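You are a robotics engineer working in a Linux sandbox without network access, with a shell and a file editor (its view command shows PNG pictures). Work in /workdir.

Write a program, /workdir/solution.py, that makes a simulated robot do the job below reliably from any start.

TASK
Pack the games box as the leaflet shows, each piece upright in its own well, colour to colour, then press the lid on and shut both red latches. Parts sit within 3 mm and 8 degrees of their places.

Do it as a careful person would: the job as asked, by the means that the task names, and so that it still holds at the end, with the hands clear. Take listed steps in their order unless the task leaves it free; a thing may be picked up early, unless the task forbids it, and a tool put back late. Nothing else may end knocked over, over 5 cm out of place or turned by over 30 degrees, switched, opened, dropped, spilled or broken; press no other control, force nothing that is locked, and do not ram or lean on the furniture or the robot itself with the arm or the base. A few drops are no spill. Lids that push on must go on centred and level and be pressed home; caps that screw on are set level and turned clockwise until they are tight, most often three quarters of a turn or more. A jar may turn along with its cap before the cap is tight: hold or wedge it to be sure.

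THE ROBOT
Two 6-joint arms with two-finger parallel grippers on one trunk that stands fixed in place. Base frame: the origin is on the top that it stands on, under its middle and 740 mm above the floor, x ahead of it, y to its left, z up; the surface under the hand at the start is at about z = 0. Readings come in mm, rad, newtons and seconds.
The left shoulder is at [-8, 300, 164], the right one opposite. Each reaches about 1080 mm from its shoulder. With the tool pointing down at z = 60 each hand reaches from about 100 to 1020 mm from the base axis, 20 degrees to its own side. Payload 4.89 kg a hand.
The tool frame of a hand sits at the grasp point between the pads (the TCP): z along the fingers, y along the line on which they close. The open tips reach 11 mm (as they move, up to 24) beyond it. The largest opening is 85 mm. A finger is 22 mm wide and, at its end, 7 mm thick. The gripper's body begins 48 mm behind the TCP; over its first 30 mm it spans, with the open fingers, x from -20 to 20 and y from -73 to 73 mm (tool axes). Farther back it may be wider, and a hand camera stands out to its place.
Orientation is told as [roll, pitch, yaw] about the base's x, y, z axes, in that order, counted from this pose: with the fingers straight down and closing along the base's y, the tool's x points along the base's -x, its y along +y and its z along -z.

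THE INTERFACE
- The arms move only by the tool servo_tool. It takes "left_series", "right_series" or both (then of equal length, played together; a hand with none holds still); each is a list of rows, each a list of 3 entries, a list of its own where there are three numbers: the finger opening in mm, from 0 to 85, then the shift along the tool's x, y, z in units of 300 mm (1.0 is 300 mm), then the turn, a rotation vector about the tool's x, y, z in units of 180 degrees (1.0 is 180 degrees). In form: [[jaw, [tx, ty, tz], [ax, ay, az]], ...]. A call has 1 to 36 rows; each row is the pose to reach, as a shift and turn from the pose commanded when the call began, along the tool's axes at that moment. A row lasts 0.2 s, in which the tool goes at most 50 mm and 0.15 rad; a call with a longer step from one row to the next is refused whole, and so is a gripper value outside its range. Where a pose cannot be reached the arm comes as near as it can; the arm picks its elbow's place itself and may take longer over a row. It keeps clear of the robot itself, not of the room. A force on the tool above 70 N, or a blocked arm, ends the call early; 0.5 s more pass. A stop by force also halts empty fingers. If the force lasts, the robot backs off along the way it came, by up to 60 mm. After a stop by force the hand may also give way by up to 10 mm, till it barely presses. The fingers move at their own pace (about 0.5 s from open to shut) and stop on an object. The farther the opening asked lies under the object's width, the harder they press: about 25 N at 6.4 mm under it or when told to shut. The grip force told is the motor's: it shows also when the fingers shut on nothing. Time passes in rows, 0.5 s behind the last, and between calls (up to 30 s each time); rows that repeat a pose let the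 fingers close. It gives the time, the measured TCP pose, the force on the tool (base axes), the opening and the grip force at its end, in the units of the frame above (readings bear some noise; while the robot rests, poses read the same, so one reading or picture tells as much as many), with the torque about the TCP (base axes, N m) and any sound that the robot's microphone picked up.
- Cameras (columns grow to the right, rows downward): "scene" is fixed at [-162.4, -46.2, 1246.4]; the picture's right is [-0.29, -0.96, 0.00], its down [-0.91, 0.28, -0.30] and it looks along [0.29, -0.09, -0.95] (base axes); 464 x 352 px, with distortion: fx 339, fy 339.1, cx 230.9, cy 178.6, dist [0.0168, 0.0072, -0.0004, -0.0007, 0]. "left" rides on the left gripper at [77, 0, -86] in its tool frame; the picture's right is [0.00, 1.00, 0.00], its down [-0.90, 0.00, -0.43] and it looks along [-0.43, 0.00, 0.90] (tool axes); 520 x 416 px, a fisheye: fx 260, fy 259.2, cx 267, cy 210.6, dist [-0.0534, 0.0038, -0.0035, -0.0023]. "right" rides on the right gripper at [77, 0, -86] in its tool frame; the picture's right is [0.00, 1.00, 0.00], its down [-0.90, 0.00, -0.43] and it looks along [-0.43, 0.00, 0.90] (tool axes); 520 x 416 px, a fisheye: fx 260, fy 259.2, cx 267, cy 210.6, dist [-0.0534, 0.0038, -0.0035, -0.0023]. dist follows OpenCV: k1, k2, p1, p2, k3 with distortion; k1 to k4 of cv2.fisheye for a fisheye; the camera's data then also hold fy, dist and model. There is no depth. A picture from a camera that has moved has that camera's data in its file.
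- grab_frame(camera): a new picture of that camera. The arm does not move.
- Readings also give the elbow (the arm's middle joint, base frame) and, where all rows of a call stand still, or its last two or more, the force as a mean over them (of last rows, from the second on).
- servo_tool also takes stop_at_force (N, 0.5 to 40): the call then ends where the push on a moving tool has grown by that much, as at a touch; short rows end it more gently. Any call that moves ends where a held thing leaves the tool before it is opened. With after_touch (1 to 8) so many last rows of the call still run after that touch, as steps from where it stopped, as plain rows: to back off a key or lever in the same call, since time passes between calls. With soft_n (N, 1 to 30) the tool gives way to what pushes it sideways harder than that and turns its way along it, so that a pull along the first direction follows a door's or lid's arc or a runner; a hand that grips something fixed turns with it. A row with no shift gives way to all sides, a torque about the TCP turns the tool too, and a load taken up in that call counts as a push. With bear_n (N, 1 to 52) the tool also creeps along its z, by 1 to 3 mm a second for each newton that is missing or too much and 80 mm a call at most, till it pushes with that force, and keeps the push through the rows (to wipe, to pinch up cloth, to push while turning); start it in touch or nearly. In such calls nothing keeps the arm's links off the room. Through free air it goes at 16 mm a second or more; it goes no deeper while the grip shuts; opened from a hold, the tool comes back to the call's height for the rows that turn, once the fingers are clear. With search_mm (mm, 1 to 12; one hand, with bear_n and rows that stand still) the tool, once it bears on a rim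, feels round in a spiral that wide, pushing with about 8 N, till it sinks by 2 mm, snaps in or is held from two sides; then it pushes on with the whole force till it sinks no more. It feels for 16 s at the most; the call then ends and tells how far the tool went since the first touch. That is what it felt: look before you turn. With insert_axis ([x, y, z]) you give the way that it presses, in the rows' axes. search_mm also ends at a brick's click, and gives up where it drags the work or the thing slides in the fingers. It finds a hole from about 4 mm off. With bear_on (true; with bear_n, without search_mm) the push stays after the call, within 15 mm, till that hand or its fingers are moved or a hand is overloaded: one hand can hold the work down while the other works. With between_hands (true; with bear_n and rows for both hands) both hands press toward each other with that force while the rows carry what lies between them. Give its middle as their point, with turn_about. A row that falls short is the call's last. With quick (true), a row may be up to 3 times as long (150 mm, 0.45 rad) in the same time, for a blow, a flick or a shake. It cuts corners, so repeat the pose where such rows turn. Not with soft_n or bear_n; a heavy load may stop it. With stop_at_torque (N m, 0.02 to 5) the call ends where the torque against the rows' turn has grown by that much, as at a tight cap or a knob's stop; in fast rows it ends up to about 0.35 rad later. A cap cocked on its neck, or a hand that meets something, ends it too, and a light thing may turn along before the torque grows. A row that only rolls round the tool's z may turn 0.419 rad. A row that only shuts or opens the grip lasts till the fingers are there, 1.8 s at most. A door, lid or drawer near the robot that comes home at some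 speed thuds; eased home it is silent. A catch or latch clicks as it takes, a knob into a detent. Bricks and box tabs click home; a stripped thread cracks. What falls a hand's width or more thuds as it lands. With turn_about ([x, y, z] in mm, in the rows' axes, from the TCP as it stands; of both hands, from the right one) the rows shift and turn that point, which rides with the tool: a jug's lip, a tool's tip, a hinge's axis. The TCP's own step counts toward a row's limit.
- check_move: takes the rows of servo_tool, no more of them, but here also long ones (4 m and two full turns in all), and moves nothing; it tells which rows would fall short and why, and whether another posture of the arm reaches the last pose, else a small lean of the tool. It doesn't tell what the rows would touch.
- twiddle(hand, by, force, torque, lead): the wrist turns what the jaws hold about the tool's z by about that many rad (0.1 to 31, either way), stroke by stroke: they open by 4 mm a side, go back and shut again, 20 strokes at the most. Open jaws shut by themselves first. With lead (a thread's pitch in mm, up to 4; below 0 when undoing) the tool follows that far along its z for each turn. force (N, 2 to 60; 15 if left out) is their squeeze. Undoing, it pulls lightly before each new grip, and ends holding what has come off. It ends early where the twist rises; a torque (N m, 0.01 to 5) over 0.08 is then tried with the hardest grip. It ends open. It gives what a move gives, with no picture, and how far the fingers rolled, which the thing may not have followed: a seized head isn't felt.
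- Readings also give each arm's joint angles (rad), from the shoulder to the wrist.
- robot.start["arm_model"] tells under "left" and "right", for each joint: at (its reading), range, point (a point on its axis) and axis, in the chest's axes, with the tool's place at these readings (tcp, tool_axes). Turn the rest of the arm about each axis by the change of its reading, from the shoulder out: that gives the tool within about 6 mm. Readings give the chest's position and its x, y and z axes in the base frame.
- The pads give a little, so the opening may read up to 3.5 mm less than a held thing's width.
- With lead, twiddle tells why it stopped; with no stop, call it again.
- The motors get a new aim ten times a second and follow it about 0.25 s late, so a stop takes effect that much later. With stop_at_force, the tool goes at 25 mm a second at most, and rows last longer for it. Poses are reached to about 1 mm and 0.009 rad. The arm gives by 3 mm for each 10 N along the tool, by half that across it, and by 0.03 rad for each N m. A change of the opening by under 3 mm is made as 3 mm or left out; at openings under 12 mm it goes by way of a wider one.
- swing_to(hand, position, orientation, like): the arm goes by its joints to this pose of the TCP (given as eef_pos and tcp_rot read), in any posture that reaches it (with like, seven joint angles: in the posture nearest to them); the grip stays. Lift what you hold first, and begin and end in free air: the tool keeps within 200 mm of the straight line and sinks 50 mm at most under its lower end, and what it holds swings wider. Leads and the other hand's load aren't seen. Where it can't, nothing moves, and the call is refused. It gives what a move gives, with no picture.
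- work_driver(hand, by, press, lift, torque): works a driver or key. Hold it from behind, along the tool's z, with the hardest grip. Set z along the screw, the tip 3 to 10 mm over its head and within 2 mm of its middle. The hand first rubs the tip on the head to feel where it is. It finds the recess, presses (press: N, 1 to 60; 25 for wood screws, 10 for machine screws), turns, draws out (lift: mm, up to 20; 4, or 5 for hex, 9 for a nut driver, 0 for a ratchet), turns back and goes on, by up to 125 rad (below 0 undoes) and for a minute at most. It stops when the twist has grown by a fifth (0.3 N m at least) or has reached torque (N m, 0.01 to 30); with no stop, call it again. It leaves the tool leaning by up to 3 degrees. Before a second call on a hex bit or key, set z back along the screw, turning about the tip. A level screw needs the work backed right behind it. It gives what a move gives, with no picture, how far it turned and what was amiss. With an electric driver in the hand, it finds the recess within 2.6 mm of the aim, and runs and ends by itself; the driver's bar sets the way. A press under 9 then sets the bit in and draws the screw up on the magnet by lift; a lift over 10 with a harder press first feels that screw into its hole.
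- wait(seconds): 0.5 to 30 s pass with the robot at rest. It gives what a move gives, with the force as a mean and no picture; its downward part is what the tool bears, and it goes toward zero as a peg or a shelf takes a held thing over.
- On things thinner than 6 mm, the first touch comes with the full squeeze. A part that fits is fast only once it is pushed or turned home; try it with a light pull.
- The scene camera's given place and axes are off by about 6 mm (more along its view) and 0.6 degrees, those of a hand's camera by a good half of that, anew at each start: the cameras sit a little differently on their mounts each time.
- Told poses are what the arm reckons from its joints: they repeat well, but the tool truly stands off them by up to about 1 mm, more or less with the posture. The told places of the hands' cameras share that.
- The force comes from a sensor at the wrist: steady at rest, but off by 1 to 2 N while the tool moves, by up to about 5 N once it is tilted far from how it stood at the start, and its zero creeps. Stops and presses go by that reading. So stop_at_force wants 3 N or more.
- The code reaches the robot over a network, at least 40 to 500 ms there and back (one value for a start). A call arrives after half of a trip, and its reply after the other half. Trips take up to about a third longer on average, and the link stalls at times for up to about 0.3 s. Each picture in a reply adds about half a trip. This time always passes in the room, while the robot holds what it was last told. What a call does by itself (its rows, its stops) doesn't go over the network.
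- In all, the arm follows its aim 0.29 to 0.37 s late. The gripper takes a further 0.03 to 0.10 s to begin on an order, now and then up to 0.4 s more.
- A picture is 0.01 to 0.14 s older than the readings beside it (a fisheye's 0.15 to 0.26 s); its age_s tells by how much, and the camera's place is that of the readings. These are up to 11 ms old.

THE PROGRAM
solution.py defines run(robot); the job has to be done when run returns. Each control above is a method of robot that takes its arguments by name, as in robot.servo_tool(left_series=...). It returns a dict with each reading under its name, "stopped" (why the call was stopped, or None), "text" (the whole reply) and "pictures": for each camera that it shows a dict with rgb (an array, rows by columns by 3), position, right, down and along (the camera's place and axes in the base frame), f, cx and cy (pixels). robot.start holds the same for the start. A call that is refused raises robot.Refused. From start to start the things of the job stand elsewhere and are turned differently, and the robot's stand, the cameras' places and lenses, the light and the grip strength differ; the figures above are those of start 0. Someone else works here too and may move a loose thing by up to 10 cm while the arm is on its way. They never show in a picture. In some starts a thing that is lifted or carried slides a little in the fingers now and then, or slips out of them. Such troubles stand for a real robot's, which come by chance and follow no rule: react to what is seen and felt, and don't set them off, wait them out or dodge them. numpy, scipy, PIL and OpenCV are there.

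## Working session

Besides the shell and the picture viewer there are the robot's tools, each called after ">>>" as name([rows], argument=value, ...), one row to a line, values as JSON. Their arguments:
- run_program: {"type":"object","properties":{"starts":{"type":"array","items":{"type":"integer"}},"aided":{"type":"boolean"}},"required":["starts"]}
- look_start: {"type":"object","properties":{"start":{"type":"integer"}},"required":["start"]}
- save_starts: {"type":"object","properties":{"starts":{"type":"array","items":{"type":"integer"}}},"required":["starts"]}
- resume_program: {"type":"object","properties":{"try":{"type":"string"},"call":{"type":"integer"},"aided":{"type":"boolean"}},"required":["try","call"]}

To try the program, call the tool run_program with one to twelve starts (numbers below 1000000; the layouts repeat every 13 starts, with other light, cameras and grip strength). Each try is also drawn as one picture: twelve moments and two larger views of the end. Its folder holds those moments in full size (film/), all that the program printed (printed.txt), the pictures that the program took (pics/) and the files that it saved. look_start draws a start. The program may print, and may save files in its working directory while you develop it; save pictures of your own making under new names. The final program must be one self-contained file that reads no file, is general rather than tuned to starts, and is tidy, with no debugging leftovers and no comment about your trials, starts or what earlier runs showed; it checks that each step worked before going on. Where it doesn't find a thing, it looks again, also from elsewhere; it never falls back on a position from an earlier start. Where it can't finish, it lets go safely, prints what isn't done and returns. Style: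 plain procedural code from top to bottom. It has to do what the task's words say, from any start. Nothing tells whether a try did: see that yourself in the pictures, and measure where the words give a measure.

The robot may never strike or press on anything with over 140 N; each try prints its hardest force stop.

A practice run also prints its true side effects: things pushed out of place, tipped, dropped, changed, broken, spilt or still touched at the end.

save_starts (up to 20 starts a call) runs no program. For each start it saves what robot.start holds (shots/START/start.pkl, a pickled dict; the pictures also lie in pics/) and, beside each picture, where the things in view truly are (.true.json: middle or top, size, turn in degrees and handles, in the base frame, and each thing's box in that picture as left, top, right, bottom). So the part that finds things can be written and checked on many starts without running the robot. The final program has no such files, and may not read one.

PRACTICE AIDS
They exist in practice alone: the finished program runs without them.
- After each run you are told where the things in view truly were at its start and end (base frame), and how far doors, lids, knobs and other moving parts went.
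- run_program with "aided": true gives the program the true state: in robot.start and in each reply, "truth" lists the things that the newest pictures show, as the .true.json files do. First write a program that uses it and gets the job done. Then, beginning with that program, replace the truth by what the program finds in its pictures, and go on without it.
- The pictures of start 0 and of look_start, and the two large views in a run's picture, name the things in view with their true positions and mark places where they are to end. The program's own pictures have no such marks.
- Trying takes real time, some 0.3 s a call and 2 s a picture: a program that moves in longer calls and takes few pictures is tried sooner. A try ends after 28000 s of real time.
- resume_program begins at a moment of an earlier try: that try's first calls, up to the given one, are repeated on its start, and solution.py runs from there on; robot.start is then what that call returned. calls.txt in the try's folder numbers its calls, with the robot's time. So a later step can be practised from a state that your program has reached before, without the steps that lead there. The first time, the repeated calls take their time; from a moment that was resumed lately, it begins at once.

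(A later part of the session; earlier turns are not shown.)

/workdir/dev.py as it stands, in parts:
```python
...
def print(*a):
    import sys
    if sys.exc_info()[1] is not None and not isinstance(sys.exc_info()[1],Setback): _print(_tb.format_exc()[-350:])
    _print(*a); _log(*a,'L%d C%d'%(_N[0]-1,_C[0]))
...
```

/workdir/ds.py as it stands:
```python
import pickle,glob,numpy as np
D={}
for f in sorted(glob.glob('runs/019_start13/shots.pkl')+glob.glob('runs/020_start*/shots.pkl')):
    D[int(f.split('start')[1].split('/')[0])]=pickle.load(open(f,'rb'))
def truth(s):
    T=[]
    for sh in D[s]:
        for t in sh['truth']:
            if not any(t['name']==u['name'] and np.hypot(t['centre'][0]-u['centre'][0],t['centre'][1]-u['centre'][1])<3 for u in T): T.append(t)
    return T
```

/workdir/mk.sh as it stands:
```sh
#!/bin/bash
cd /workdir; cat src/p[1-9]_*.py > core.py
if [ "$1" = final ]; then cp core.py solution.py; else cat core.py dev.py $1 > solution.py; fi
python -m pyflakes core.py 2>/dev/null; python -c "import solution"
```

```bash
cd /workdir && cat src/p6*.py
```

```text
# ---------------------------------------------------------------- looking about

def viewpoints(hand, place, height, yaws, aside=0, back=0):
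    """The clear poses, for these yaws, from which the camera looks down on a place."""
    poses = np.array([hand_pose(*(place + about_z(yaw) @ [0.25 * height - back, aside, 0])[:2], height, yaw) for yaw in yaws])
    return poses[clearance(hand, poses, 70, obstacles()) > 10]


def hand_for(name):
    """The hand that reaches farthest round a thing."""
    yaws = np.arange(0, 360, 30)
    return max(SIDE, key=lambda hand: len(viewpoints(hand, frame_of(name)[0], 135, yaws)) + 2 * (hand == state["hand"]))


def look_over(robot, hand, name):
    """Look at the whole of the box, or of what is in or on it, with its length across the picture."""
    yaw = yaw_of(frame_of(name))
    poses = np.vstack([viewpoints(hand, frame_of(name)[0], 180, yaws) for yaws in ([yaw - 90, yaw + 90], [yaw, yaw + 180])])
    if not len(poses):
        raise Setback(f"no clear view of the {name}")
    travel(robot, hand, min(poses[:2], key=lambda pose: abs(unwound(hand, pose)[3] - measured_pose(hand)[3])
                            + abs(wrap(pose[3] - yaw - 90, 180)) * 9), opening=max(state["jaw"][hand], 60))
    return look(robot, hand)


def survey_views(robot, hand):
    use_hand(robot, hand)
    for x, y, yaw in SURVEY[hand]:
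        travel(robot, hand, hand_pose(x, y, SURVEY_HEIGHT, yaw, 15), heights=[SURVEY_HEIGHT])
        yield look(robot, hand)


def search(robot, name):
    """Look for a thing round its last known place, then all over the table."""
    hand, views = state["hand"], []
    if name in state["things"]:
        for pose in viewpoints(hand, frame_of(name)[0], 220, measured_pose(hand)[3] + np.array([0, 120, -120])):
            travel(robot, hand, pose, opening=70)
            views.append(look(robot, hand))
            if find(name, views):
                return
    for hand in (hand, OTHER[hand]):
        use_hand(robot, hand)
        stops = np.array([hand_pose(x, y, 200, yaw, 10) for x, y in SEARCH_PLACES for yaw in (0, 90, -90, 180)])
        rooms = np.where(stops[:, 1] * SIDE[hand] < 200, clearance(hand, stops, state["jaw"][hand], obstacles()), 0)
        for choices, room in zip(stops.reshape(-1, 4, 6), rooms.reshape(-1, 4)):
            if room.max() > 15:
                travel(robot, hand, choices[np.argmax(room > 15)])
                views.append(look(robot, hand))
                if find(name, views[-2:]):
                    return
    raise Setback(f"the {name} is nowhere to be seen")


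def examine(robot, name):
    """Find a thing that may have fallen or been moved, and learn from several sides how it lies."""
    state["examined"].append(name)
    if state["examined"].count(name) > EXAMINATIONS:
        raise Setback(f"the {name} cannot be put right")
    search(robot, name)
    hand = hand_for(name)
    bring_in(robot, hand)
    middle, stands = middle_of(name, frame_of(name)), {}
    for height in (130, 100, 70) if name in PIECES else (190,):
        poses = viewpoints(hand, middle, height, np.arange(0, 360, 15), back=50)
        for pose in poses:
            if name not in PIECES or open_line(middle + [0, 0, 8], to_base(tool_frame(pose), CAMERA_PLACE), obstacles(name)):
                stands[pose[3]] = unwound(hand, pose)
    stands = sorted(stands.values(), key=lambda pose: pose[3])
    if len(stands) < 2:
        raise Setback(f"no clear view of the {name}")
    views = []
    for index in np.unique((np.arange(0.5, 4) * len(stands) / 4).astype(int)):
        travel(robot, hand, stands[index], opening=70)
        views.append(look(robot, hand))
    if not find_fallen(name, views, within=45):
        raise Setback(f"it is not clear how the {name} lies")


def observe(robot, hand, name):
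    """Get an exact frame of the insert, box or lid, wherever it now is. Returns the view."""
    for _ in range(3):
        bring_in(robot, hand)
        believed = frame_of(name)
        view = look_over(robot, hand, name)
        if not seen_again(view, name):
            search(robot, name)
        elif gap_between(believed, frame_of(name)) < 15:
            state["upset"].discard(name)
            return view
    raise Setback(f"the {name} could not be measured")


def bring_in(robot, hand):
    """Put a hand to work; the first time, learn how its camera sits from views of the insert."""
    use_hand(robot, hand)
    if hand in state["calibrated"]:
        return
    insert = frame_of("insert")
    yaws = arm_directions(hand, insert[0])[0] + np.arange(-120, 121, 20)
    around = viewpoints(hand, insert[0], 135, yaws)
    if len(around) < 4:
        raise Setback(f"the {hand} hand cannot look at the insert")
    sides = [viewpoints(hand, insert[0], 135, [around[len(around) // 2][3]], aside) for aside in (-40, 40)]
    views = []
    for pose in np.vstack([around[0], *sides, around[-1]]):
        travel(robot, hand, pose, opening=70)
        views.append(look(robot, hand))
    mount, insert, support = mount_from(views, insert)
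    if support < 0.55 or np.linalg.norm(mount[:3]) > 25:
        search(robot, "insert")
        raise Setback(f"the {hand} camera's views of the insert disagree")
    state["mount"][hand], state["things"]["insert"] = mount, insert
    state["calibrated"].add(hand)


# ---------------------------------------------------------------- taking and setting down

def alike_frames(name, frame):
    """The frames in which a thing fills the same place."""
    return [turned(frame, turn) for turn in range(0, 360, SYMMETRY.get(kind_of(name), 15))]


def width_across(name, axis):
    """How wide a thing is between fingers that close along one of its own axes."""
    if axis == 2 or axis == 0 and name == "cards":
        return 2 * half_sizes(name)[axis]
    return GRIPS[kind_of(name)][0]


def bearing_of(name, grip):
    """How nearly the fingers close along each of a held thing's axes."""
    x, y, z = np.abs(grip[1][1])
    return np.array([x, y, z] if kind_of(name) in SYMMETRY else [0, np.hypot(x, y), z])


def is_askew(name, grip):
    return name in PIECES and bearing_of(name, grip).max() < 0.95


def width_in(name, grip):
    bearing = bearing_of(name, grip)
    return 2 * bearing @ half_sizes(name) if is_askew(name, grip) else width_across(name, bearing.argmax())


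def grips_from_above(name):
    """The ways to take a thing from its top: (pose, width, what speaks against it)."""
    _, tips, leeway = GRIPS[kind_of(name)]
    for turn in range(0, 360, 90 if name == "cards" else SYMMETRY.get(kind_of(name), 15)):
        frame = compose(frame_of(name), flat_frame(0, 0, 0, turn))
        by_ends = name == "cards" and turn % 180 > 0
        width = width_across(name, 0 if by_ends else 1)
        for offset in {(5 if by_ends else leeway) * share for share in (0, -0.4, 0.4, -1, 1)}:
            for lean in (0, 12, 22, 30, -12, -22) if name in PIECES else [0]:
                height = tips + tip_drop(width, lean)
                ahead = offset + (height - SIZES[kind_of(name)][2] + 6) * np.tan(np.radians(lean))
                pose = pose_of(compose(frame, tool_frame(hand_pose(ahead, 0, height, 0, lean))))
                yield pose, width, 0.5 * abs(lean) + 6 * abs(offset) / max(leeway, 1) + 6 * by_ends


def grips_on_fallen(name):
    """The ways to take a piece that is not on its foot: near one end, a pad's corner close to the table."""
    frame, half = frame_of(name), half_sizes(name)
    inverted, floor = tilt_of(frame) > 135, max(levels_under(name, middle_of(name, frame)))
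    depth = min(GRIPS[kind_of(name)][0] / 2, half[1]) - 1.5
    for axis, side, inset in product(np.nonzero(np.abs(frame[1][2]) < 0.3)[0], (1, -1), (7, 14)):
        width = width_across(name, axis)
        point = to_base(frame, [0, 0, half[2] if axis == 2 else inset if inverted else 2 * half[2] - inset])
        yaw = np.degrees(np.arctan2(-side * frame[1][0, axis], side * frame[1][1, axis]))
        for lean in (0, 12, -12, -22, -30, -38, -45, 45, 52, 60, 68) if inset == 7 else (0, 12, -12):
            lying = lean - 90 * np.sign(lean) if inverted and abs(lean) > 20 else lean
            aside = -6 * np.clip(lying / 30, -1, 1)
            reach = (depth - (11 - abs(aside)) * abs(np.sin(np.radians(lying)))) / np.cos(np.radians(lying))
            pose = hand_pose(0, 0, 0, yaw, lean)
            pose[:3] = point - tool_axes(pose) @ [aside, 0, tip_reach(width) - min(reach, 11)]
            pose[2] = max(pose[2], floor + 1 + tip_drop(width, lean))
            yield pose, width, 6 * (axis == 2) + 0.1 * abs(wrap(lean, 90)) + 0.5 * (inset - 7)


def grips_askew(name):
    """Rough ways to take a fallen piece by its middle, good enough to carry it into the open."""
    frame = frame_of(name)
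    middle = middle_of(name, frame)
    tips = max(max(levels_under(name, middle)) + 1, middle[2] - 8)
    for yaw, lean in product(range(0, 360, 10), (0, 20, 40, -20)):
        axes = tool_axes(hand_pose(0, 0, 0, yaw, lean))
        grip = relative((middle, axes), frame)
        width = width_in(name, grip)
        if is_askew(name, grip) and bearing_of(name, grip).max() > 0.78 and width < 68:
            place = middle - (tip_reach(width) - 6) * axes[:, 2]
            yield hand_pose(*place[:2], tips + tip_drop(width, lean), yaw, lean), width, 60 - 50 * bearing_of(name, grip).max()


def grips_on(name):
    """The ways to take a thing, as rows: pose, opening beforehand, and what speaks against it."""
    fallen = name in PIECES and tilt_of(frame_of(name)) > 1
    grips = [*grips_on_fallen(name), *grips_askew(name)] if fallen else list(grips_from_above(name))
    return np.array([[*pose, round(width) + spare, drawback + SPARE - spare]
                     for spare in (SPARE, RELEASE) for pose, width, drawback in grips]).reshape(-1, 8)


def room_above(hand, poses, opening, solids, load=None):
    """The room at each pose and on the way down to it."""
    return np.min([clearance(hand, shifted(poses, z=up), opening, solids, load) for up in (0, 20, HOVER)], axis=0)


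def best_goal(hand, name, grip, goals):
    """Of the goals for a thing held so, the one with most room and the best view: (merit, goal)."""
    poses = np.array([pose_for(goal, grip) for goal in goals])
    now = pose_for(frame_of(name), grip)
    usual, leeway = (now[4:], 3) if is_askew(name, grip) else ([12, 0], [62, 15])
    possible = np.nonzero((np.abs(poses[:, 4:] - usual) < leeway).all(1))[0]
    if not len(possible):
        return -np.inf, goals[0]
    poses = poses[possible]
    load = moved_balls(grip, balls_of(name)) if name not in PIECES else None
    solids = obstacles(name) if name in PIECES else obstacles(name, "box", "insert", *state["packed"])
    room = room_above(hand, poses, width_in(name, grip) + RELEASE, solids, load)
    cameras = poses[:, :3] + tool_axes(poses) @ CAMERA_PLACE
    merit = np.minimum(room, 7) - 0.02 * np.linalg.norm((cameras - frame_of("box")[0])[:, :2], axis=1)
    merit -= 0.01 * np.abs(wrap(poses[:, 3] - now[3]))
    merit[room < 1.5] = -np.inf
    return merit.max(), goals[possible[merit.argmax()]]


def best_grip(name, goals):
    """The hand, pose and opening for taking a thing that leave most room, here and at one of its goals."""
    grips = grips_on(name)
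    solids = [part for part in obstacles(name, *(["box"] if name == "lid" else []))
              if distance_to([part], frame_of(name)[0][None])[0] < 350]
    options = []
    for hand in SIDE:
        stretch = 0.04 * max(np.linalg.norm(frame_of(name)[0][:2] - BASE[hand]) - 600, 0)
        for opening in set(grips[:, 6]):
            poses, drawbacks = grips[grips[:, 6] == opening, :6], grips[grips[:, 6] == opening, 7]
            room = room_above(hand, poses, opening, solids)
            turns = np.abs(unwound(hand, poses)[:, 3] - measured_pose(hand)[3])
            merits = np.minimum(2 * room, 12 + room / 2).clip(max=18) - drawbacks - stretch
            merits -= 0.015 * turns if hand == state["hand"] else 7
            options += [(merit, hand, pose, opening) for merit, pose in zip(merits[room > 1.5], poses[room > 1.5])]
    best = (-np.inf,)
    for merit, hand, pose, opening in sorted(options, key=lambda option: -option[0])[:400]:
        if merit + 6 < best[0]:
            break
        merit += best_goal(hand, name, relative(tool_frame(pose), frame_of(name)), goals)[0]
        if merit > best[0]:
            best = (merit, hand, pose, opening)
    return best[1:]


def plan_grip(name, goals):
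    """The best grip; if there is none, the arm may come nearer to the robot's body, as far as the robot allows."""
    while not (plan := best_grip(name, goals)):
        if state["daring"] >= DARING:
            state["upset"].add(name)
            raise Setback(f"no room to take the {name}")
        state["daring"] += 10
    return plan


def lower(robot, hand, pose, last, force=3.0):
    """Go down to a pose, exactly over it for the last mm and up to a touch. Returns the height left."""
    if not slide(robot, hand, shifted(pose, z=last), step=5, stop_at_force=force + 2):
        settle(robot, hand, shifted(pose, z=last))
        slide(robot, hand, shifted(pose, z=-3), step=1.2, stop_at_force=force)
    return measured_pose(hand)[2] - pose[2]


def ease_in(robot, hand, pose, last, force):
    """Lower the held thing into its place; if it catches on the rim, feel for the way in. Returns the height left."""
    height = lower(robot, hand, pose, last, force / 2)
    if height > 1.5:
        slide(robot, hand, shifted(pose, z=-1), step=1.2, stop_at_force=force)
    if measured_pose(hand)[2] - pose[2] > 1.5:
        state["reading"] = robot.servo_tool(**{hand + "_series": [[0, [0, 0, 0], [0, 0, 0]]] * 3}, bear_n=force, search_mm=4,
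                                            insert_axis=(measured_frame(hand)[1].T @ [0, 0, -1]).tolist())
    return measured_pose(hand)[2] - pose[2]


def rise(robot, hand, height):
    slide(robot, hand, shifted(measured_pose(hand), z=height), step=15, checked=False)


def holds(hand, name, grip):
    if is_askew(name, grip):
        return measured_width(hand) > 8
    return abs(measured_width(hand) - width_in(name, grip) + 0.5) < 3


def lift_out(robot, hand, height):
    """Raise the held thing; if it stands under or against something, draw it aside first."""
    name = state["held"]
    pose, frame = measured_pose(hand), state["things"][name]
    balls = moved_balls(frame, balls_of(name))
    shifts = np.array([about_z(angle) @ [distance, 0, 0] for distance in (0, 5, 10, 15, 20) for angle in range(0, 360, 30)])
    rising = balls[:, :3] + shifts[:, None, None] + np.arange(0, 61, 10)[:, None, None] * [0, 0, 1]
    room = np.minimum((distance_to(obstacles() + robot_feet(), rising) - balls[:, 3]).min((1, 2)),
                      room_above(hand, pose + np.pad(shifts, ((0, 0), (0, 3))), measured_width(hand), obstacles()))
    on_table = tilt_of(frame) < 1 and frame[0][2] < 3
    wanted = 3 if name in PIECES else 12 if on_table else -np.inf
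    shift = shifts[np.argmax(np.minimum(room, wanted) - 0.1 * np.linalg.norm(shifts, axis=1))]
    if shift.any():
        slide(robot, hand, shifted(pose, *shift[:2], 0.7), step=4)
    if on_table or name in PIECES:
        state["origins"][name] = (frame[0] + shift, frame[1])
    rise(robot, hand, height)


def take(robot, name, goals):
    """Look at a thing from just above and shut the fingers on it. Returns the hand."""
    hover = 100 if name == "lid" else HOVER
    hand, pose, opening = plan_grip(name, goals)
    for _ in range(5):
        bring_in(robot, hand)
        travel(robot, hand, shifted(pose, z=hover), opening)
        view = look(robot, hand)
        if name not in state["upset"] and not seen_again(view, name):
            state["upset"].add(name)
            raise Setback(f"the {name} is not to be seen in its place")
        for other in PIECES.keys() - {name, *state["packed"], *state["upset"]}:
            if gap_between(frame_of(other), frame_of(name)) < 150:
                seen_again(view, other)
        aimed_hand, aimed = hand, pose
        hand, pose, opening = plan_grip(name, goals)
        if hand == aimed_hand and np.linalg.norm([*(pose - aimed)[:3], *wrap(pose - aimed)[3:]]) < 12:
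            break
    else:
        raise Setback(f"the {name} does not stay in one place")
    state["upset"].add(name)
    state["jaw"][hand] = float(opening)
    slide(robot, hand, shifted(pose, z=hover))
    if slide(robot, hand, pose, step=5, stop_at_force=5):
        if measured_pose(hand)[2] > pose[2] + 3:
            raise Setback(f"the fingers met something over the {name}")
        pose[2] = measured_pose(hand)[2] + 1
    settle(robot, hand, pose)
    if np.linalg.norm(measured_pose(hand)[:3] - pose[:3]) > 2.5:
        raise Setback(f"the fingers did not get round the {name}")
    set_jaw(robot, hand, 0)
    place, axes = relative(measured_frame(hand), frame_of(name))[0], relative(tool_frame(pose), frame_of(name))[1]
    place[1] = -(half_sizes(name)[2] * axes[1, 2])
    if not holds(hand, name, (place, axes)):
        set_jaw(robot, hand, opening)
        raise Setback(f"the fingers missed the {name}")
    state.update(held=name, grip=(place, axes))
    return hand


def release(robot, hand, frame, height=HOVER):
    """Let go of the thing, which now rests in this frame, and go up from it."""
    name = state["held"]
    set_jaw(robot, hand, width_in(name, state["grip"]) + RELEASE)
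    state["things"][name], state["held"] = frame, None
    rise(robot, hand, height)


def set_down(robot, hand, goal):
    """Carry the held thing to a goal in the open, and leave it there."""
    pose = pose_for(goal, state["grip"])
    if gap_between(frame_of(state["held"]), goal) > 5 or np.abs(wrap(pose - measured_pose(hand))[3:]).max() > 3:
        travel(robot, hand, shifted(pose, z=30))
    lower(robot, hand, pose, 12)
    release(robot, hand, goal)


def let_go(robot):
    """After a setback: put back what the hand still holds, and lift the hand clear."""
    hand = state["hand"]
    if hand is None:
        return
    state["reading"] = robot.wait(seconds=1)
    if state["held"]:
        set_down(robot, hand, state["origins"].get(state["held"]) or frame_of(state["held"]))
    rise(robot, hand, max(150 - measured_pose(hand)[2], 0))


def free_places(name):
    """A few places on the table, well within reach, with most room around them."""
    places = np.mgrid[180:520:20, -360:380:20, 0:1].reshape(3, -1).T.astype(float)
    room = distance_to(obstacles(name) + robot_feet(), places + [0, 0, 20])
    merit = np.minimum(room, 130) - 0.05 * np.linalg.norm(places - frame_of(name)[0], axis=1)
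    chosen = []
    for place in places[room > 45][np.argsort(-merit[room > 45])]:
        if len(chosen) < 3 and all(np.linalg.norm(place - other) > 70 for other in chosen):
            chosen.append(place)
    return chosen


def push_free(robot, name):
    """With shut fingers, push a piece that they cannot get round over the table to where it has more room."""
    frame, solids = frame_of(name), obstacles(name)
    middle, balls = middle_of(name, frame), moved_balls(frame, balls_of(name))
    options = []
    for angle in range(0, 360, 30) if levels_under(name, middle) == [0] else ():
        way = about_z(angle)[:, 0]
        path = balls[:, :3] + np.arange(0, 41, 10)[:, None, None] * way
        room = (distance_to(solids + robot_feet(), path) - balls[:, 3]).min(1)
        behind = middle - way * (((middle - balls[:, :3]) @ way + balls[:, 3]).max() + 14)
        starts = np.array([hand_pose(*behind[:2], 2 + tip_drop(0, lean), angle + turn, lean)
                           for turn in range(0, 360, 90) for lean in (0, 25, 50, -25)])
        starts[:, :2] -= tip_reach(0) * tool_axes(starts)[:, :2, 2]
        for hand in SIDE:
            hand_room = room_above(hand, starts, 0, obstacles())
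            for step in range(1, len(room)):
                ends = shifted(starts, *way * (10 * step + 5))
                hand_room = np.minimum(hand_room, room_above(hand, ends, 0, solids))
                if room[:step + 1].min() > min(room[0], 0) - 2 and hand_room.max() > 1:
                    best = np.argmax(np.minimum(hand_room, 6) - 0.01 * np.abs(starts[:, 4]))
                    merit = room[step] + step + (hand == state["hand"]) - 0.1 * abs(starts[best, 4])
                    options.append((merit, hand, starts[best], ends[best]))
    if not options:
        raise Setback(f"no room to take or push the {name}")
    _, hand, start, end = max(options, key=lambda option: option[0])
    bring_in(robot, hand)
    travel(robot, hand, shifted(start, z=HOVER), opening=0)
    if not slide(robot, hand, start, step=5, stop_at_force=4):
        slide(robot, hand, end, step=4, stop_at_force=4)
    rise(robot, hand, HOVER)


def open_goals(name):
    """The stances in the open, as nearly upright as can be, to which one grip can bring a piece."""
    places, half = free_places(name), half_sizes(name)
    choices = [[frame for place in places for frame in resting_frames(name, place, tilt, 30)] for tilt in (0, 90, 180)]
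    choices.append([resting_frame(half, place, about_z(turn) @ frame_of(name)[1]) for place in places for turn in range(0, 360, 30)])
    for daring in sorted({state["daring"], DARING}):
        state["daring"] = daring
        for goals in choices:
            if goals and best_grip(name, goals):
                return goals
    return []


def in_the_way(name):
    """A standing piece that alone keeps the fingers from this one, and can itself be taken."""
    for other in PIECES:
        if other not in (name, *state["upset"]) and gap_between(frame_of(other), frame_of(name)) < 70 and open_goals(other):
            frame = state["things"].pop(other)
            freed = open_goals(name)
            state["things"][other] = frame
            if freed:
                return other
    return None


def set_aside(robot, name):
    if name in state["packed"]:
        note_astray(name)
    goals = open_goals(name)
    hand = take(robot, name, goals)
    lift_out(robot, hand, 20)
    set_down(robot, hand, best_goal(hand, name, state["grip"], goals)[1])


def is_home(name):
    offset = to_local(well_frame(name), frame_of(name)[0])
    return np.hypot(*offset[:2]) < 2.5 and offset[2] < 3


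def stand_up(robot, name):
    """Bring a piece that may have fallen back onto its foot, in a place from which it can be packed."""
    for _ in range(6):
        examine(robot, name)
        roomy = distance_to(obstacles(name) + robot_feet(), middle_of(name, frame_of(name))) > 45
        if tilt_of(frame_of(name)) < 1 and (roomy or is_home(name) or best_grip(name, alike_frames(name, well_frame(name)))):
            return
        movable = name if open_goals(name) else in_the_way(name)
        if movable:
            set_aside(robot, movable)
        else:
            push_free(robot, name)
    raise Setback(f"the {name} does not stay on its foot")
```

```bash
cd /workdir && cat src/p7*.py; cat dev.py
```

```text
# ---------------------------------------------------------------- the job

def find_everything(robot):
    views = []
    for hand in ("left", "right"):
        own = list(survey_views(robot, hand))
        state["table"][hand] = table_colour(own)
        views += own
    for name in ("leaflet", "ball", "lid", "box", "insert", "cards", *list(PIECES)[:-1]):
        find(name, views)
    for name in ("leaflet", "lid", "box", "insert", *PIECES):
        if name not in state["things"]:
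            search(robot, name)


def grip_seen(robot, hand):
    """Look whether the held thing has slid in the fingers, and correct the grip. Returns the view."""
    view, name, tool = look(robot, hand), state["held"], measured_frame(hand)
    if not holds(hand, name, state["grip"]):
        raise Setback(f"the {name} is no longer held properly")
    if name not in PIECES:
        fits = [fit([view], name, frame_of(name), (15, 2, 10, 1, 20, 2), tool[1], reaches) for reaches in ((5, 3, 2), (16, 10, 5, 3, 2))]
        frame, support, _ = max(fits, key=lambda result: result[1])
        if support > 0.5:
            state["grip"] = relative(tool, frame)
    return view


def pack_insert(robot):
    if "insert" in state["upset"]:
        examine(robot, "insert")
    hand = hand_for("insert")
    bring_in(robot, hand)
    view = observe(robot, hand, "box")
    if label_end(view) > 0:
        state["things"]["box"] = turned(frame_of("box"), 180)
    goal = compose(frame_of("box"), flat_frame(0, 0, BOX_FLOOR, 0))
    hand = take(robot, "insert", [goal])
    lift_out(robot, hand, 30)
    travel(robot, hand, shifted(pose_for(goal, state["grip"]), z=75))
    grip_seen(robot, hand)
    pose = pose_for(goal, state["grip"])
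    slide(robot, hand, shifted(pose, z=70))
    if lower(robot, hand, pose, 12, force=4) > 3:
        raise Setback("the insert does not go down into the box")
    release(robot, hand, goal)
    view = observe(robot, hand, "insert")
    if not seen_again(view, "box") or gap_between(frame_of("box"), frame_of("insert")) > 3:
        raise Setback("the insert is not in the middle of the box")
    state["box_under_insert"] = relative(frame_of("insert"), frame_of("box"))


def sits_in_well(view, name):
    frame, support, _ = fit([view], name, well_frame(name), (6, 6, 0, 0, 0, 0), reaches=(3, 2))
    return support > 0.4 and gap_between(frame, well_frame(name)) < 2.5


def fills_well(view, name):
    """Whether a piece's colour shows all the way up from its well."""
    radius, _, height, _ = SIZES[kind_of(name)]
    levels = {"pawn": (12, 34), "shaker": (20, 30)}.get(kind_of(name), [height])
    rings = [to_base(well_frame(name), disc(min(0.5 * radius, 5), level)) for level in levels]
    colours = colours_at(view, pixels(view, np.array(rings)))
    if name == "shaker":
        return np.median(colours.mean(2)) < 0.2
    return likeness(colours, PIECES[name][1]).mean(1).min() > 0.4


def pack_piece(robot, name):
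    if name in state["upset"]:
        stand_up(robot, name)
        if is_home(name):
            note_packed(name)
            return
    hand = take(robot, name, alike_frames(name, well_frame(name)))
    lift_out(robot, hand, 20)
    turn = relative(well_frame(name), best_goal(hand, name, state["grip"], alike_frames(name, well_frame(name)))[1])
    travel(robot, hand, shifted(pose_for(compose(well_frame(name), turn), state["grip"]), z=HOVER + 10))
    view = grip_seen(robot, hand)
    if not seen_again(view, "insert"):
        raise Setback("the insert is not to be seen")
    state["things"]["box"] = compose(frame_of("insert"), state["box_under_insert"])
    pose = pose_for(compose(well_frame(name), turn), state["grip"])
    slide(robot, hand, shifted(pose, z=HOVER))
    if ease_in(robot, hand, pose, WELL_DEPTH + 3, force=6) > 7:
        raise Setback(f"the {name} does not go into its well")
    release(robot, hand, well_frame(name), HOVER + 10)
    note_packed(name)
    view = look(robot, hand)
    if not (seen_again(view, "insert") and (sits_in_well(view, name) or fills_well(view, name))):
        note_astray(name)
        raise Setback(f"the {name} does not stand in its well")


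def pack_pieces(robot):
    for name in PIECES:
        attempt(robot, pack_piece, name)


def check_contents(robot):
    """Look over the packed insert with each camera, and pack whatever is not in its well."""
    views = [observe(robot, hand, "insert") for hand in (OTHER[state["hand"]], state["hand"])]
    state["things"]["box"] = compose(frame_of("insert"), state["box_under_insert"])
    for name in PIECES:
        if name in state["packed"] and not any(fills_well(view, name) for view in views):
            note_astray(name)
    for name in PIECES:
        if name not in state["packed"]:
            pack_piece(robot, name)


def put_lid_on(robot):
    seat = flat_frame(0, 0, LID_SEAT, 0)
    if "lid" in state["upset"]:
        examine(robot, "lid")
    if frame_of("lid")[0][2] < 3:
        observe(robot, plan_grip("lid", alike_frames("lid", compose(frame_of("box"), seat)))[0], "box")
    goals = alike_frames("lid", compose(frame_of("box"), seat))
    hand = take(robot, "lid", goals)
    lift_out(robot, hand, 15)
    goal = best_goal(hand, "lid", state["grip"], goals)[1]
    travel(robot, hand, shifted(pose_for(goal, state["grip"]), z=38), heights=(0, 140, 170, 210), keep=12)
    grip_seen(robot, hand)
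    pose = pose_for(goal, state["grip"])
    if ease_in(robot, hand, pose, 20, force=12) > 4:
        raise Setback("the lid does not go down onto the box")
    release(robot, hand, goal, 30)
    state["origins"]["lid"] = None
    state["upset"].discard("lid")


def roomiest(hand, place, yaw):
    """The better of the two opposite poses for pressing on the covered box with shut fingers."""
    poses = np.array([hand_pose(*place, yaw + turn) for turn in (0, 180)])
    room = room_above(hand, poses, 0, obstacles("lid", "box", "insert", *PIECES))
    return poses[np.argmax(np.minimum(room, 20) - 0.01 * np.abs(unwound(hand, poses)[:, 3] - measured_pose(hand)[3]))]


def press_lid(robot):
    hand, lid = state["hand"], frame_of("lid")
    pose = roomiest(hand, to_base(lid, [0, 0, STRAP_HEIGHT + tip_reach(0)]), yaw_of(lid))
    travel(robot, hand, shifted(pose, z=20), opening=0, heights=[0, 150])
    slide(robot, hand, shifted(pose, z=-12), step=1.5, stop_at_force=22)
    height = measured_pose(hand)[2] - pose[2]
    rise(robot, hand, 40)
    if height > 1.5:
        raise Setback("the lid is not home")
    state["box_home"] = frame_of("box")


def latch_stroke(box, end, aside, yaw):
    """The poses in which a finger's edge scoops a latch up and round, and pushes it home."""
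    hinge = latch_frame(box, end, 0)
    return np.array([hand_pose(*to_base(hinge, [out + 11, aside, up + 24]), yaw_of(hinge) + yaw) for out, up in LATCH_PATH])


def plan_latch(box, end):
    """The best way to work one latch of a box that stands so: (room, hand, poses)."""
    solids = obstacles("box", "lid", "insert", *PIECES)
    options = []
    for hand in SIDE:
        for aside in (0, -20, 20):
            for yaw in (0, 180):
                poses = latch_stroke(box, end, aside, yaw)
                room = clearance(hand, np.vstack([shifted(poses[0], z=70), poses[::3]]), 20, solids).min()
                options.append((min(room, 12) - 0.1 * abs(aside) - 3 * (hand != state["hand"]), room, hand, poses))
    return max(options, key=lambda option: option[0])[1:]


def box_under_lid():
    return compose(frame_of("lid"), flat_frame(0, 0, -LID_SEAT, 0))


def drag_box(robot, shift):
    """Slide the covered box over the table by its lid's strap."""
    lid = frame_of("lid")
    goal = (lid[0] + shift, lid[1])
    hand = take(robot, "lid", [goal])
    slide(robot, hand, shifted(measured_pose(hand), *shift), step=4, stop_at_force=15)
    release(robot, hand, frame_of("lid"))
    state["things"]["box"] = box_under_lid()


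def make_room(robot, end):
    """Move the box by the least that lets a hand at a latch, and if possible at both."""
    box = frame_of("box")
    solids = obstacles("box", "lid", "insert", *PIECES) + robot_feet()
    shifts = [about_z(angle) @ [distance, 0, 0] for distance in range(10, 81, 10) for angle in range(0, 360, 45)]
    for ends in ((-1, 1), [end]):
        for shift in shifts:
            there = (box[0] + shift, box[1])
            balls = moved_balls(there, balls_of("box"))
            if (distance_to(solids, balls[:, :3]) > balls[:, 3]).all() and all(plan_latch(there, e)[0] > 7 for e in ends):
                drag_box(robot, shift)
                return
    raise Setback("there is no room at the latches")


def latch_state(view, end):
    """Whether a latch is shut, raised or open, by how far its red hook reaches in over the lid."""
    reach = np.arange(-24, 4, 0.25)
    patch = np.stack(np.broadcast_arrays(reach, np.arange(-30, 31, 3)[:, None], HOOK_HEIGHT), -1)
    colours = colours_at(view, pixels(view, to_base(latch_frame(frame_of("box"), end, 0), patch))).mean(0)
    redness = colours @ [1, -0.5, -0.5]
    redness -= redness[:12].mean()
    edge = reach[np.argmax(redness > max(0.5 * redness.max(), 0.08))] if redness.max() > 0.08 else 0
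    return "shut" if edge < -13.9 else "raised" if edge < -7.5 else "open"


def raise_latch(robot, hand, poses):
    bring_in(robot, hand)
    travel(robot, hand, shifted(poses[0], z=70), opening=20)
    if slide(robot, hand, poses[0], step=5, stop_at_force=6):
        raise Setback("the fingers met something beside the latch")
    play(robot, hand, poses[1:], stop_at_force=8)
    slide(robot, hand, poses[-3])
    rise(robot, hand, 25)


def snap_latch(robot, end):
    """Bear on a raised latch's hook and roll it over its catch; a level push would only shove the box."""
    hand, hinge = state["hand"], latch_frame(frame_of("box"), end, 0)
    pose = roomiest(hand, to_base(hinge, [-0.5, 0, HOOK_HEIGHT + 5 + tip_reach(0)]), yaw_of(hinge))
    travel(robot, hand, shifted(pose, z=15), opening=0, heights=[0, 150])
    settle(robot, hand, pose)
    play(robot, hand, [shifted(pose, *(-inward * hinge[1][:, 0])) for inward in [0] * 6 + [1, 2, 3, 4, 5, 5.5, 5.5]], bear_n=8)
    rise(robot, hand, 30)


def shut_latches(robot):
    for _ in range(8):
        view = observe(robot, state["hand"], "lid")
        state["things"]["box"] = box_under_lid()
        ends = {latch_state(view, end): end for end in (1, -1)}
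        if "raised" in ends:
            snap_latch(robot, ends["raised"])
        elif "open" in ends:
            room, hand, poses = plan_latch(frame_of("box"), ends["open"])
            if room < 4:
                make_room(robot, ends["open"])
            else:
                raise_latch(robot, hand, poses)
        else:
            return
    raise Setback("a latch is still open")


def return_box(robot):
    """Slide the box back if it had to be moved for its latches."""
    for _ in range(3):
        shift = (state["box_home"][0] - frame_of("box")[0]) * [1, 1, 0]
        if np.linalg.norm(shift) < 20:
            return
        drag_box(robot, shift)
        shut_latches(robot)
    raise Setback("the box is not back in its place")


def attempt(robot, step, *details):
    """Do a step, with a few more goes if it meets a setback. Tells whether it worked."""
    goes, state["daring"] = GOES, 0
    while goes > 0:
        try:
            if goes < GOES or state["held"]:
                let_go(robot)
            step(robot, *details)
            return True
        except Exception as trouble:
            print("Setback:", trouble)
            goes -= 0.25 if isinstance(trouble, OutOfReach) else 1
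    return False


def run(robot):
    state.update(reading=robot.start, hand=None, held=None, things={}, origins={}, packed=[], upset=set(), examined=[],
                 table={}, calibrated=set(), jaw=dict.fromkeys(SIDE, 85.0), pictures=dict.fromkeys(SIDE, 0),
                 barred={hand: [] for hand in SIDE}, bias={hand: np.zeros(3) for hand in SIDE},
                 mount={hand: np.zeros(6) for hand in SIDE})
    steps = [("finding the things", find_everything), ("the insert", pack_insert), ("the pieces", pack_pieces),
             ("the check of the pieces", check_contents), ("the lid", put_lid_on), ("pressing the lid home", press_lid),
             ("the latches", shut_latches), ("sliding the box back", return_box)]
    while steps and attempt(robot, steps[0][1]):
        steps.pop(0)
    attempt(robot, let_go)
    if steps:
        print("Not done:", ", ".join([name for name in PIECES if name not in state["packed"]] + [step[0] for step in steps]))
    else:
        print("The box is packed, its lid is on and both latches are shut.")


# ======== development tail
import pickle as _pk, traceback as _tb, time as _time
np.set_printoptions(suppress=True,precision=1,linewidth=200)
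_N=[0]; _T=[]
def _log(*a):
    with open('log.txt','a') as f: _print('%5.0f'%state['reading']['clock'],*a,file=f)
_print=print
def print(*a):
    import sys
    if sys.exc_info()[1] is not None and not isinstance(sys.exc_info()[1],Setback): _print(_tb.format_exc()[-350:])
    _print(*a); _log(*a,'L%d C%d'%(_N[0]-1,_C[0]))
def _fs(f): return '(%.1f,%.1f,%.1f,%.1f)'%(*f[0],yaw_of(f))
_look=look
def look(robot,hand):
    import sys
    v=_look(robot,hand); tag=sys._getframe(1).f_code.co_name+'<'+sys._getframe(2).f_code.co_name
    st={k:x for k,x in state.items() if k!='reading'}; st['reading']={k:x for k,x in state['reading'].items() if k!='pictures'}
    _pk.dump(dict(view=dict(v,rgb=v['rgb'].astype(np.uint8)),state=st,tag=tag,truth=_T[-1] if _T else None,calls=_C[0]),open('look%03d.pkl'%_N[0],'wb')); _N[0]+=1
    return v
_C=[0]
class _R:
    def __init__(s,r): s.r=r; s.Refused=r.Refused; s.start=r.start
    def __getattr__(s,k):
        def f(**kw):
            _C[0]+=1; o=getattr(s.r,k)(**kw)
            if o.get('truth') and k=='grab_frame': _T.append(o['truth'])
            if k=='check_move' and 'fall short: row' in o['text']: _log('      short',o['text'][o['text'].index('fall short'):][:160],'at',measured_pose(state['hand'] or 'left'))
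            if o.get('heard'): _log('      heard',o['heard'],'call',_C[0])
            if o.get('stopped') and 'changed by as much' not in o['stopped']: _log('      stopped',o['stopped'][:150],'call',_C[0])
            if 'search_mm' in kw: _log('      search:',[l for l in o['text'].split('\n') if 'touch' in l or 'search' in l or 'felt' in l][:1])
            return o
        return f
def _wrap(name,fmt):
    f=globals()[name]
    def g(*a,**k):
        r=f(*a,**k); s=fmt(r,*a,**k)
        if s: _log(name,s)
        return r
    globals()[name]=g
_wrap('examine',lambda r,robot,n:'%s %s tilt %.0f L%d C%d'%(n,middle_of(n,frame_of(n)),tilt_of(frame_of(n)),_N[0]-1,_C[0]))
_wrap('mount_from',lambda r,*a:'%s %s q%.2f'%(r[0][:3],np.degrees(r[0][3:]).round(2).tolist(),r[2]))
_wrap('take',lambda r,robot,name,*a:'%s %s %s w%.1f dx%.1f L%d C%d'%(name,r,measured_pose(r),measured_width(r),state['grip'][0][0],_N[0]-1,_C[0]))
_wrap('lower',lambda r,robot,hand,pose,*a,**k:'%.1f at %s miss %s L%d'%(r,pose,(measured_pose(hand)-pose)[:2],_N[0]-1))
_wrap('latch_state',lambda r,v,e:'%d %s L%d C%d'%(e,r,_N[0]-1,_C[0]))
_wrap('press_lid',lambda r,*a:'C%d'%_C[0])
_wrap('snap_latch',lambda r,robot,e:'%d C%d'%(e,_C[0]))
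_wrap('search',lambda r,robot,n:'%s %s L%d'%(n,_fs(frame_of(n)),_N[0]-1))
_wrap('drag_box',lambda r,robot,s:'%s'%s)
_wrap('find_everything',lambda r,*a:' '.join('%s(%.0f,%.0f)'%(n.replace(' pawn','P').replace(' tub','T'),*f[0][:2]) for n,f in state['things'].items()))
_wrap('push_free',lambda r,robot,n:'%s C%d'%(n,_C[0]))
_wrap('in_the_way',lambda r,n:'%s: %s'%(n,r))
_run=run
def run(robot):
    t=_time.process_time()
    try: _run(_R(robot))
    except Exception: print(_tb.format_exc()[-900:])
    print('cpu %.0f looks %d calls %d'%(_time.process_time()-t,_N[0],_C[0]))
```

```bash
cd /workdir && ./mk.sh && awk 'length>120{print FILENAME":"FNR": "length}' src/*.py; python - <<'E'
import re,ast
s=open('core.py').read()
t=ast.parse(s)
names=[]
for n in t.body:
    if isinstance(n,(ast.FunctionDef,ast.ClassDef)): names.append(n.name)
    elif isinstance(n,ast.Assign):
        for x in ast.walk(n.targets[0]):
            if isinstance(x,ast.Name): names.append(x.id)
for n in names:
    if len(re.findall(r'\b'+n+r'\b',s))<2: print('unused',n)
E
cat ed.py; ls; cat t11.py
```

```text
src/p2_things.py:93: 125
src/p2_things.py:96: 122
src/p2_things.py:99: 133
src/p2_things.py:100: 130
src/p2_things.py:152: 130
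src/p3_see.py:234: 128
src/p3_see.py:357: 151
src/p3_see.py:401: 125
src/p3_see.py:402: 130
src/p3_see.py:464: 122
src/p4_plan.py:37: 123
src/p4_plan.py:80: 123
src/p6_hold.py:6: 126
src/p6_hold.py:19: 124
src/p6_hold.py:68: 125
src/p6_hold.py:192: 127
src/p6_hold.py:276: 125
src/p6_hold.py:296: 124
src/p6_hold.py:426: 133
src/p6_hold.py:438: 124
src/p6_hold.py:466: 125
src/p7_job.py:24: 137
src/p7_job.py:156: 124
src/p7_job.py:195: 122
src/p7_job.py:228: 127
src/p7_job.py:288: 125
unused measured_force
unused run
def sub(f,old,new,cnt=1):
    f='/workdir/src/'+{1:'p1_head',2:'p2_things',3:'p3_see',4:'p4_plan',5:'p5_move',6:'p6_hold',7:'p7_job'}[f]+'.py'
    s=open(f).read(); assert old in s,(f,old); open(f,'w').write(s.replace(old,new) if cnt==0 else s.replace(old,new,cnt))
def func(f,name,new):
    import re
    f='/workdir/src/'+{1:'p1_head',2:'p2_things',3:'p3_see',4:'p4_plan',5:'p5_move',6:'p6_hold',7:'p7_job'}[f]+'.py'
    s=open(f).read(); a=s.index('def %s('%name); m=re.search(r'\n\n\n(?=\S)',s[a:]); b=a+m.start() if m else len(s.rstrip('\n'))
    open(f,'w').write(s[:a]+new.strip('\n')+s[b:] if new.strip() else s[:a].rstrip('\n')+s[b:])
c1.py
c2.py
cam.py
core.py
dev.py
ds.py
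e11.py
e12.py
e13.py
e14.py
e15.py
e16.py
e17.py
e18.py
e19.py
e20.py
e21.py
e22.py
e23.py
e24.py
e25.py
e26.py
e27.py
e28.py
e30.py
ed.py
explib.py
hv.py
inj.py
lay.py
m1.py
m2.py
m3.py
m4.npy
mk.sh
mounts.pkl
o1.txt
o2.txt
pics
res.sh
runs
shots
shp.py
solution.py
src
src_v1
src_v2
start0
t1.py
t10.py
t11.py
t12.py
t13.py
t14.py
t15.py
t16.py
t17.py
t18.py
t19.py
t2.py
t20.py
t21.py
t22.py
t23.py
t24.py
t25.py
t26.py
t27.py
t28.py
t29.py
t3.py
t30.py
t31.py
t32.py
t33.py
t34.py
t35.py
t36.py
t37.py
t38.py
t39.py
t4.py
t40.py
t41.py
t42.py
t43.py
t44.py
t45.py
t46.py
t5.py
t6.py
t7.py
t8.py
t9.py
things.pkl
up.py
v
vt.py
from vt import *
from ds import D,truth
TH=pickle.load(open('things.pkl','rb'))
def setpose(hand,pose):
    state['reading'][hand+'_eef_pos']=pose[:3].copy(); state['reading'][hand+'_tcp_rot']=Rotation.from_matrix(tool_axes(pose)*[-1,1,-1]).as_euler('xyz')
for s in (map(int,sys.argv[1:]) if sys.argv[1:] else TH):
    fresh(); state['things']=dict(TH[s]); state['reading']={}; t0=time.time()
    t=[t for t in truth(s) if t['name']=='games box'][0]
    if abs(wrap(yaw_of(frame_of('box'))-t['yaw']))>90: state['things']['box']=turned(frame_of('box'),180)
    setpose('right',sweep_pose('right',-10)); setpose('left',sweep_pose('left',-10))
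    o=[]
    for n in ['insert',*PIECES,'lid']:
        goals=[compose(frame_of('box'),flat_frame(0,0,4,0))] if n=='insert' else alike_frames(n,compose(frame_of('box'),flat_frame(0,0,LID_SEAT,0))) if n=='lid' else alike_frames(n,well_frame(n))
        state['daring']=0
        try: hand,pose,op=plan_grip(n,goals)
        except Setback as e: o.append('!!'+str(e)); goal=goals[0]
        else:
            if hand!=state['hand']: setpose(hand,sweep_pose(hand,-10))
            state['hand']=hand; w=(width_in(n,relative(tool_frame(pose),frame_of(n))),op)
            r0=clearance(hand,pose,w[1],obstacles(n))[0]
            r1=best_route(hand,measured_pose(hand),shifted(pose,z=100 if n=='lid' else HOVER),w[1],obstacles())[1]
            grip=relative(tool_frame(pose),frame_of(n)); m,goal=best_goal(hand,n,grip,goals)
            state.update(held=n,grip=grip); setpose(hand,pose)
            gp=pose_for(goal,grip)
            r2=best_route(hand,shifted(pose,z=25),shifted(gp,z={'insert':75,'lid':25}.get(n,55)),w[0],obstacles(),carried_balls(),**({'heights':(0,130,160,210),'keep':7} if n=='lid' else {}))[1]
            o.append('%s:%s%s%s %.0f/%.0f/%.0f/%.0f'%(n[:3],hand[0].upper()+'!'*(state['daring']//10),("o%.0f"%grip[0][0] if abs(grip[0][0])>.1 and abs(pose[4])<1 else "")+("t" if op-w[0]<9 else "")+("E" if w[0]>60 else ""),'' if abs(pose[4])<1 else round(pose[4]),r0,r1,r2,m))
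            state['held']=None; setpose(hand,shifted(gp,z=55))
        state['things'][n]=goal
        if n in PIECES: state['packed'].append(n)
    print(s%13,round(time.time()-t0),' '.join(o),'| latch',[(round(r),h[0]) for r,h,p in (plan_latch(frame_of('box'),e) for e in (-1,1))])
```

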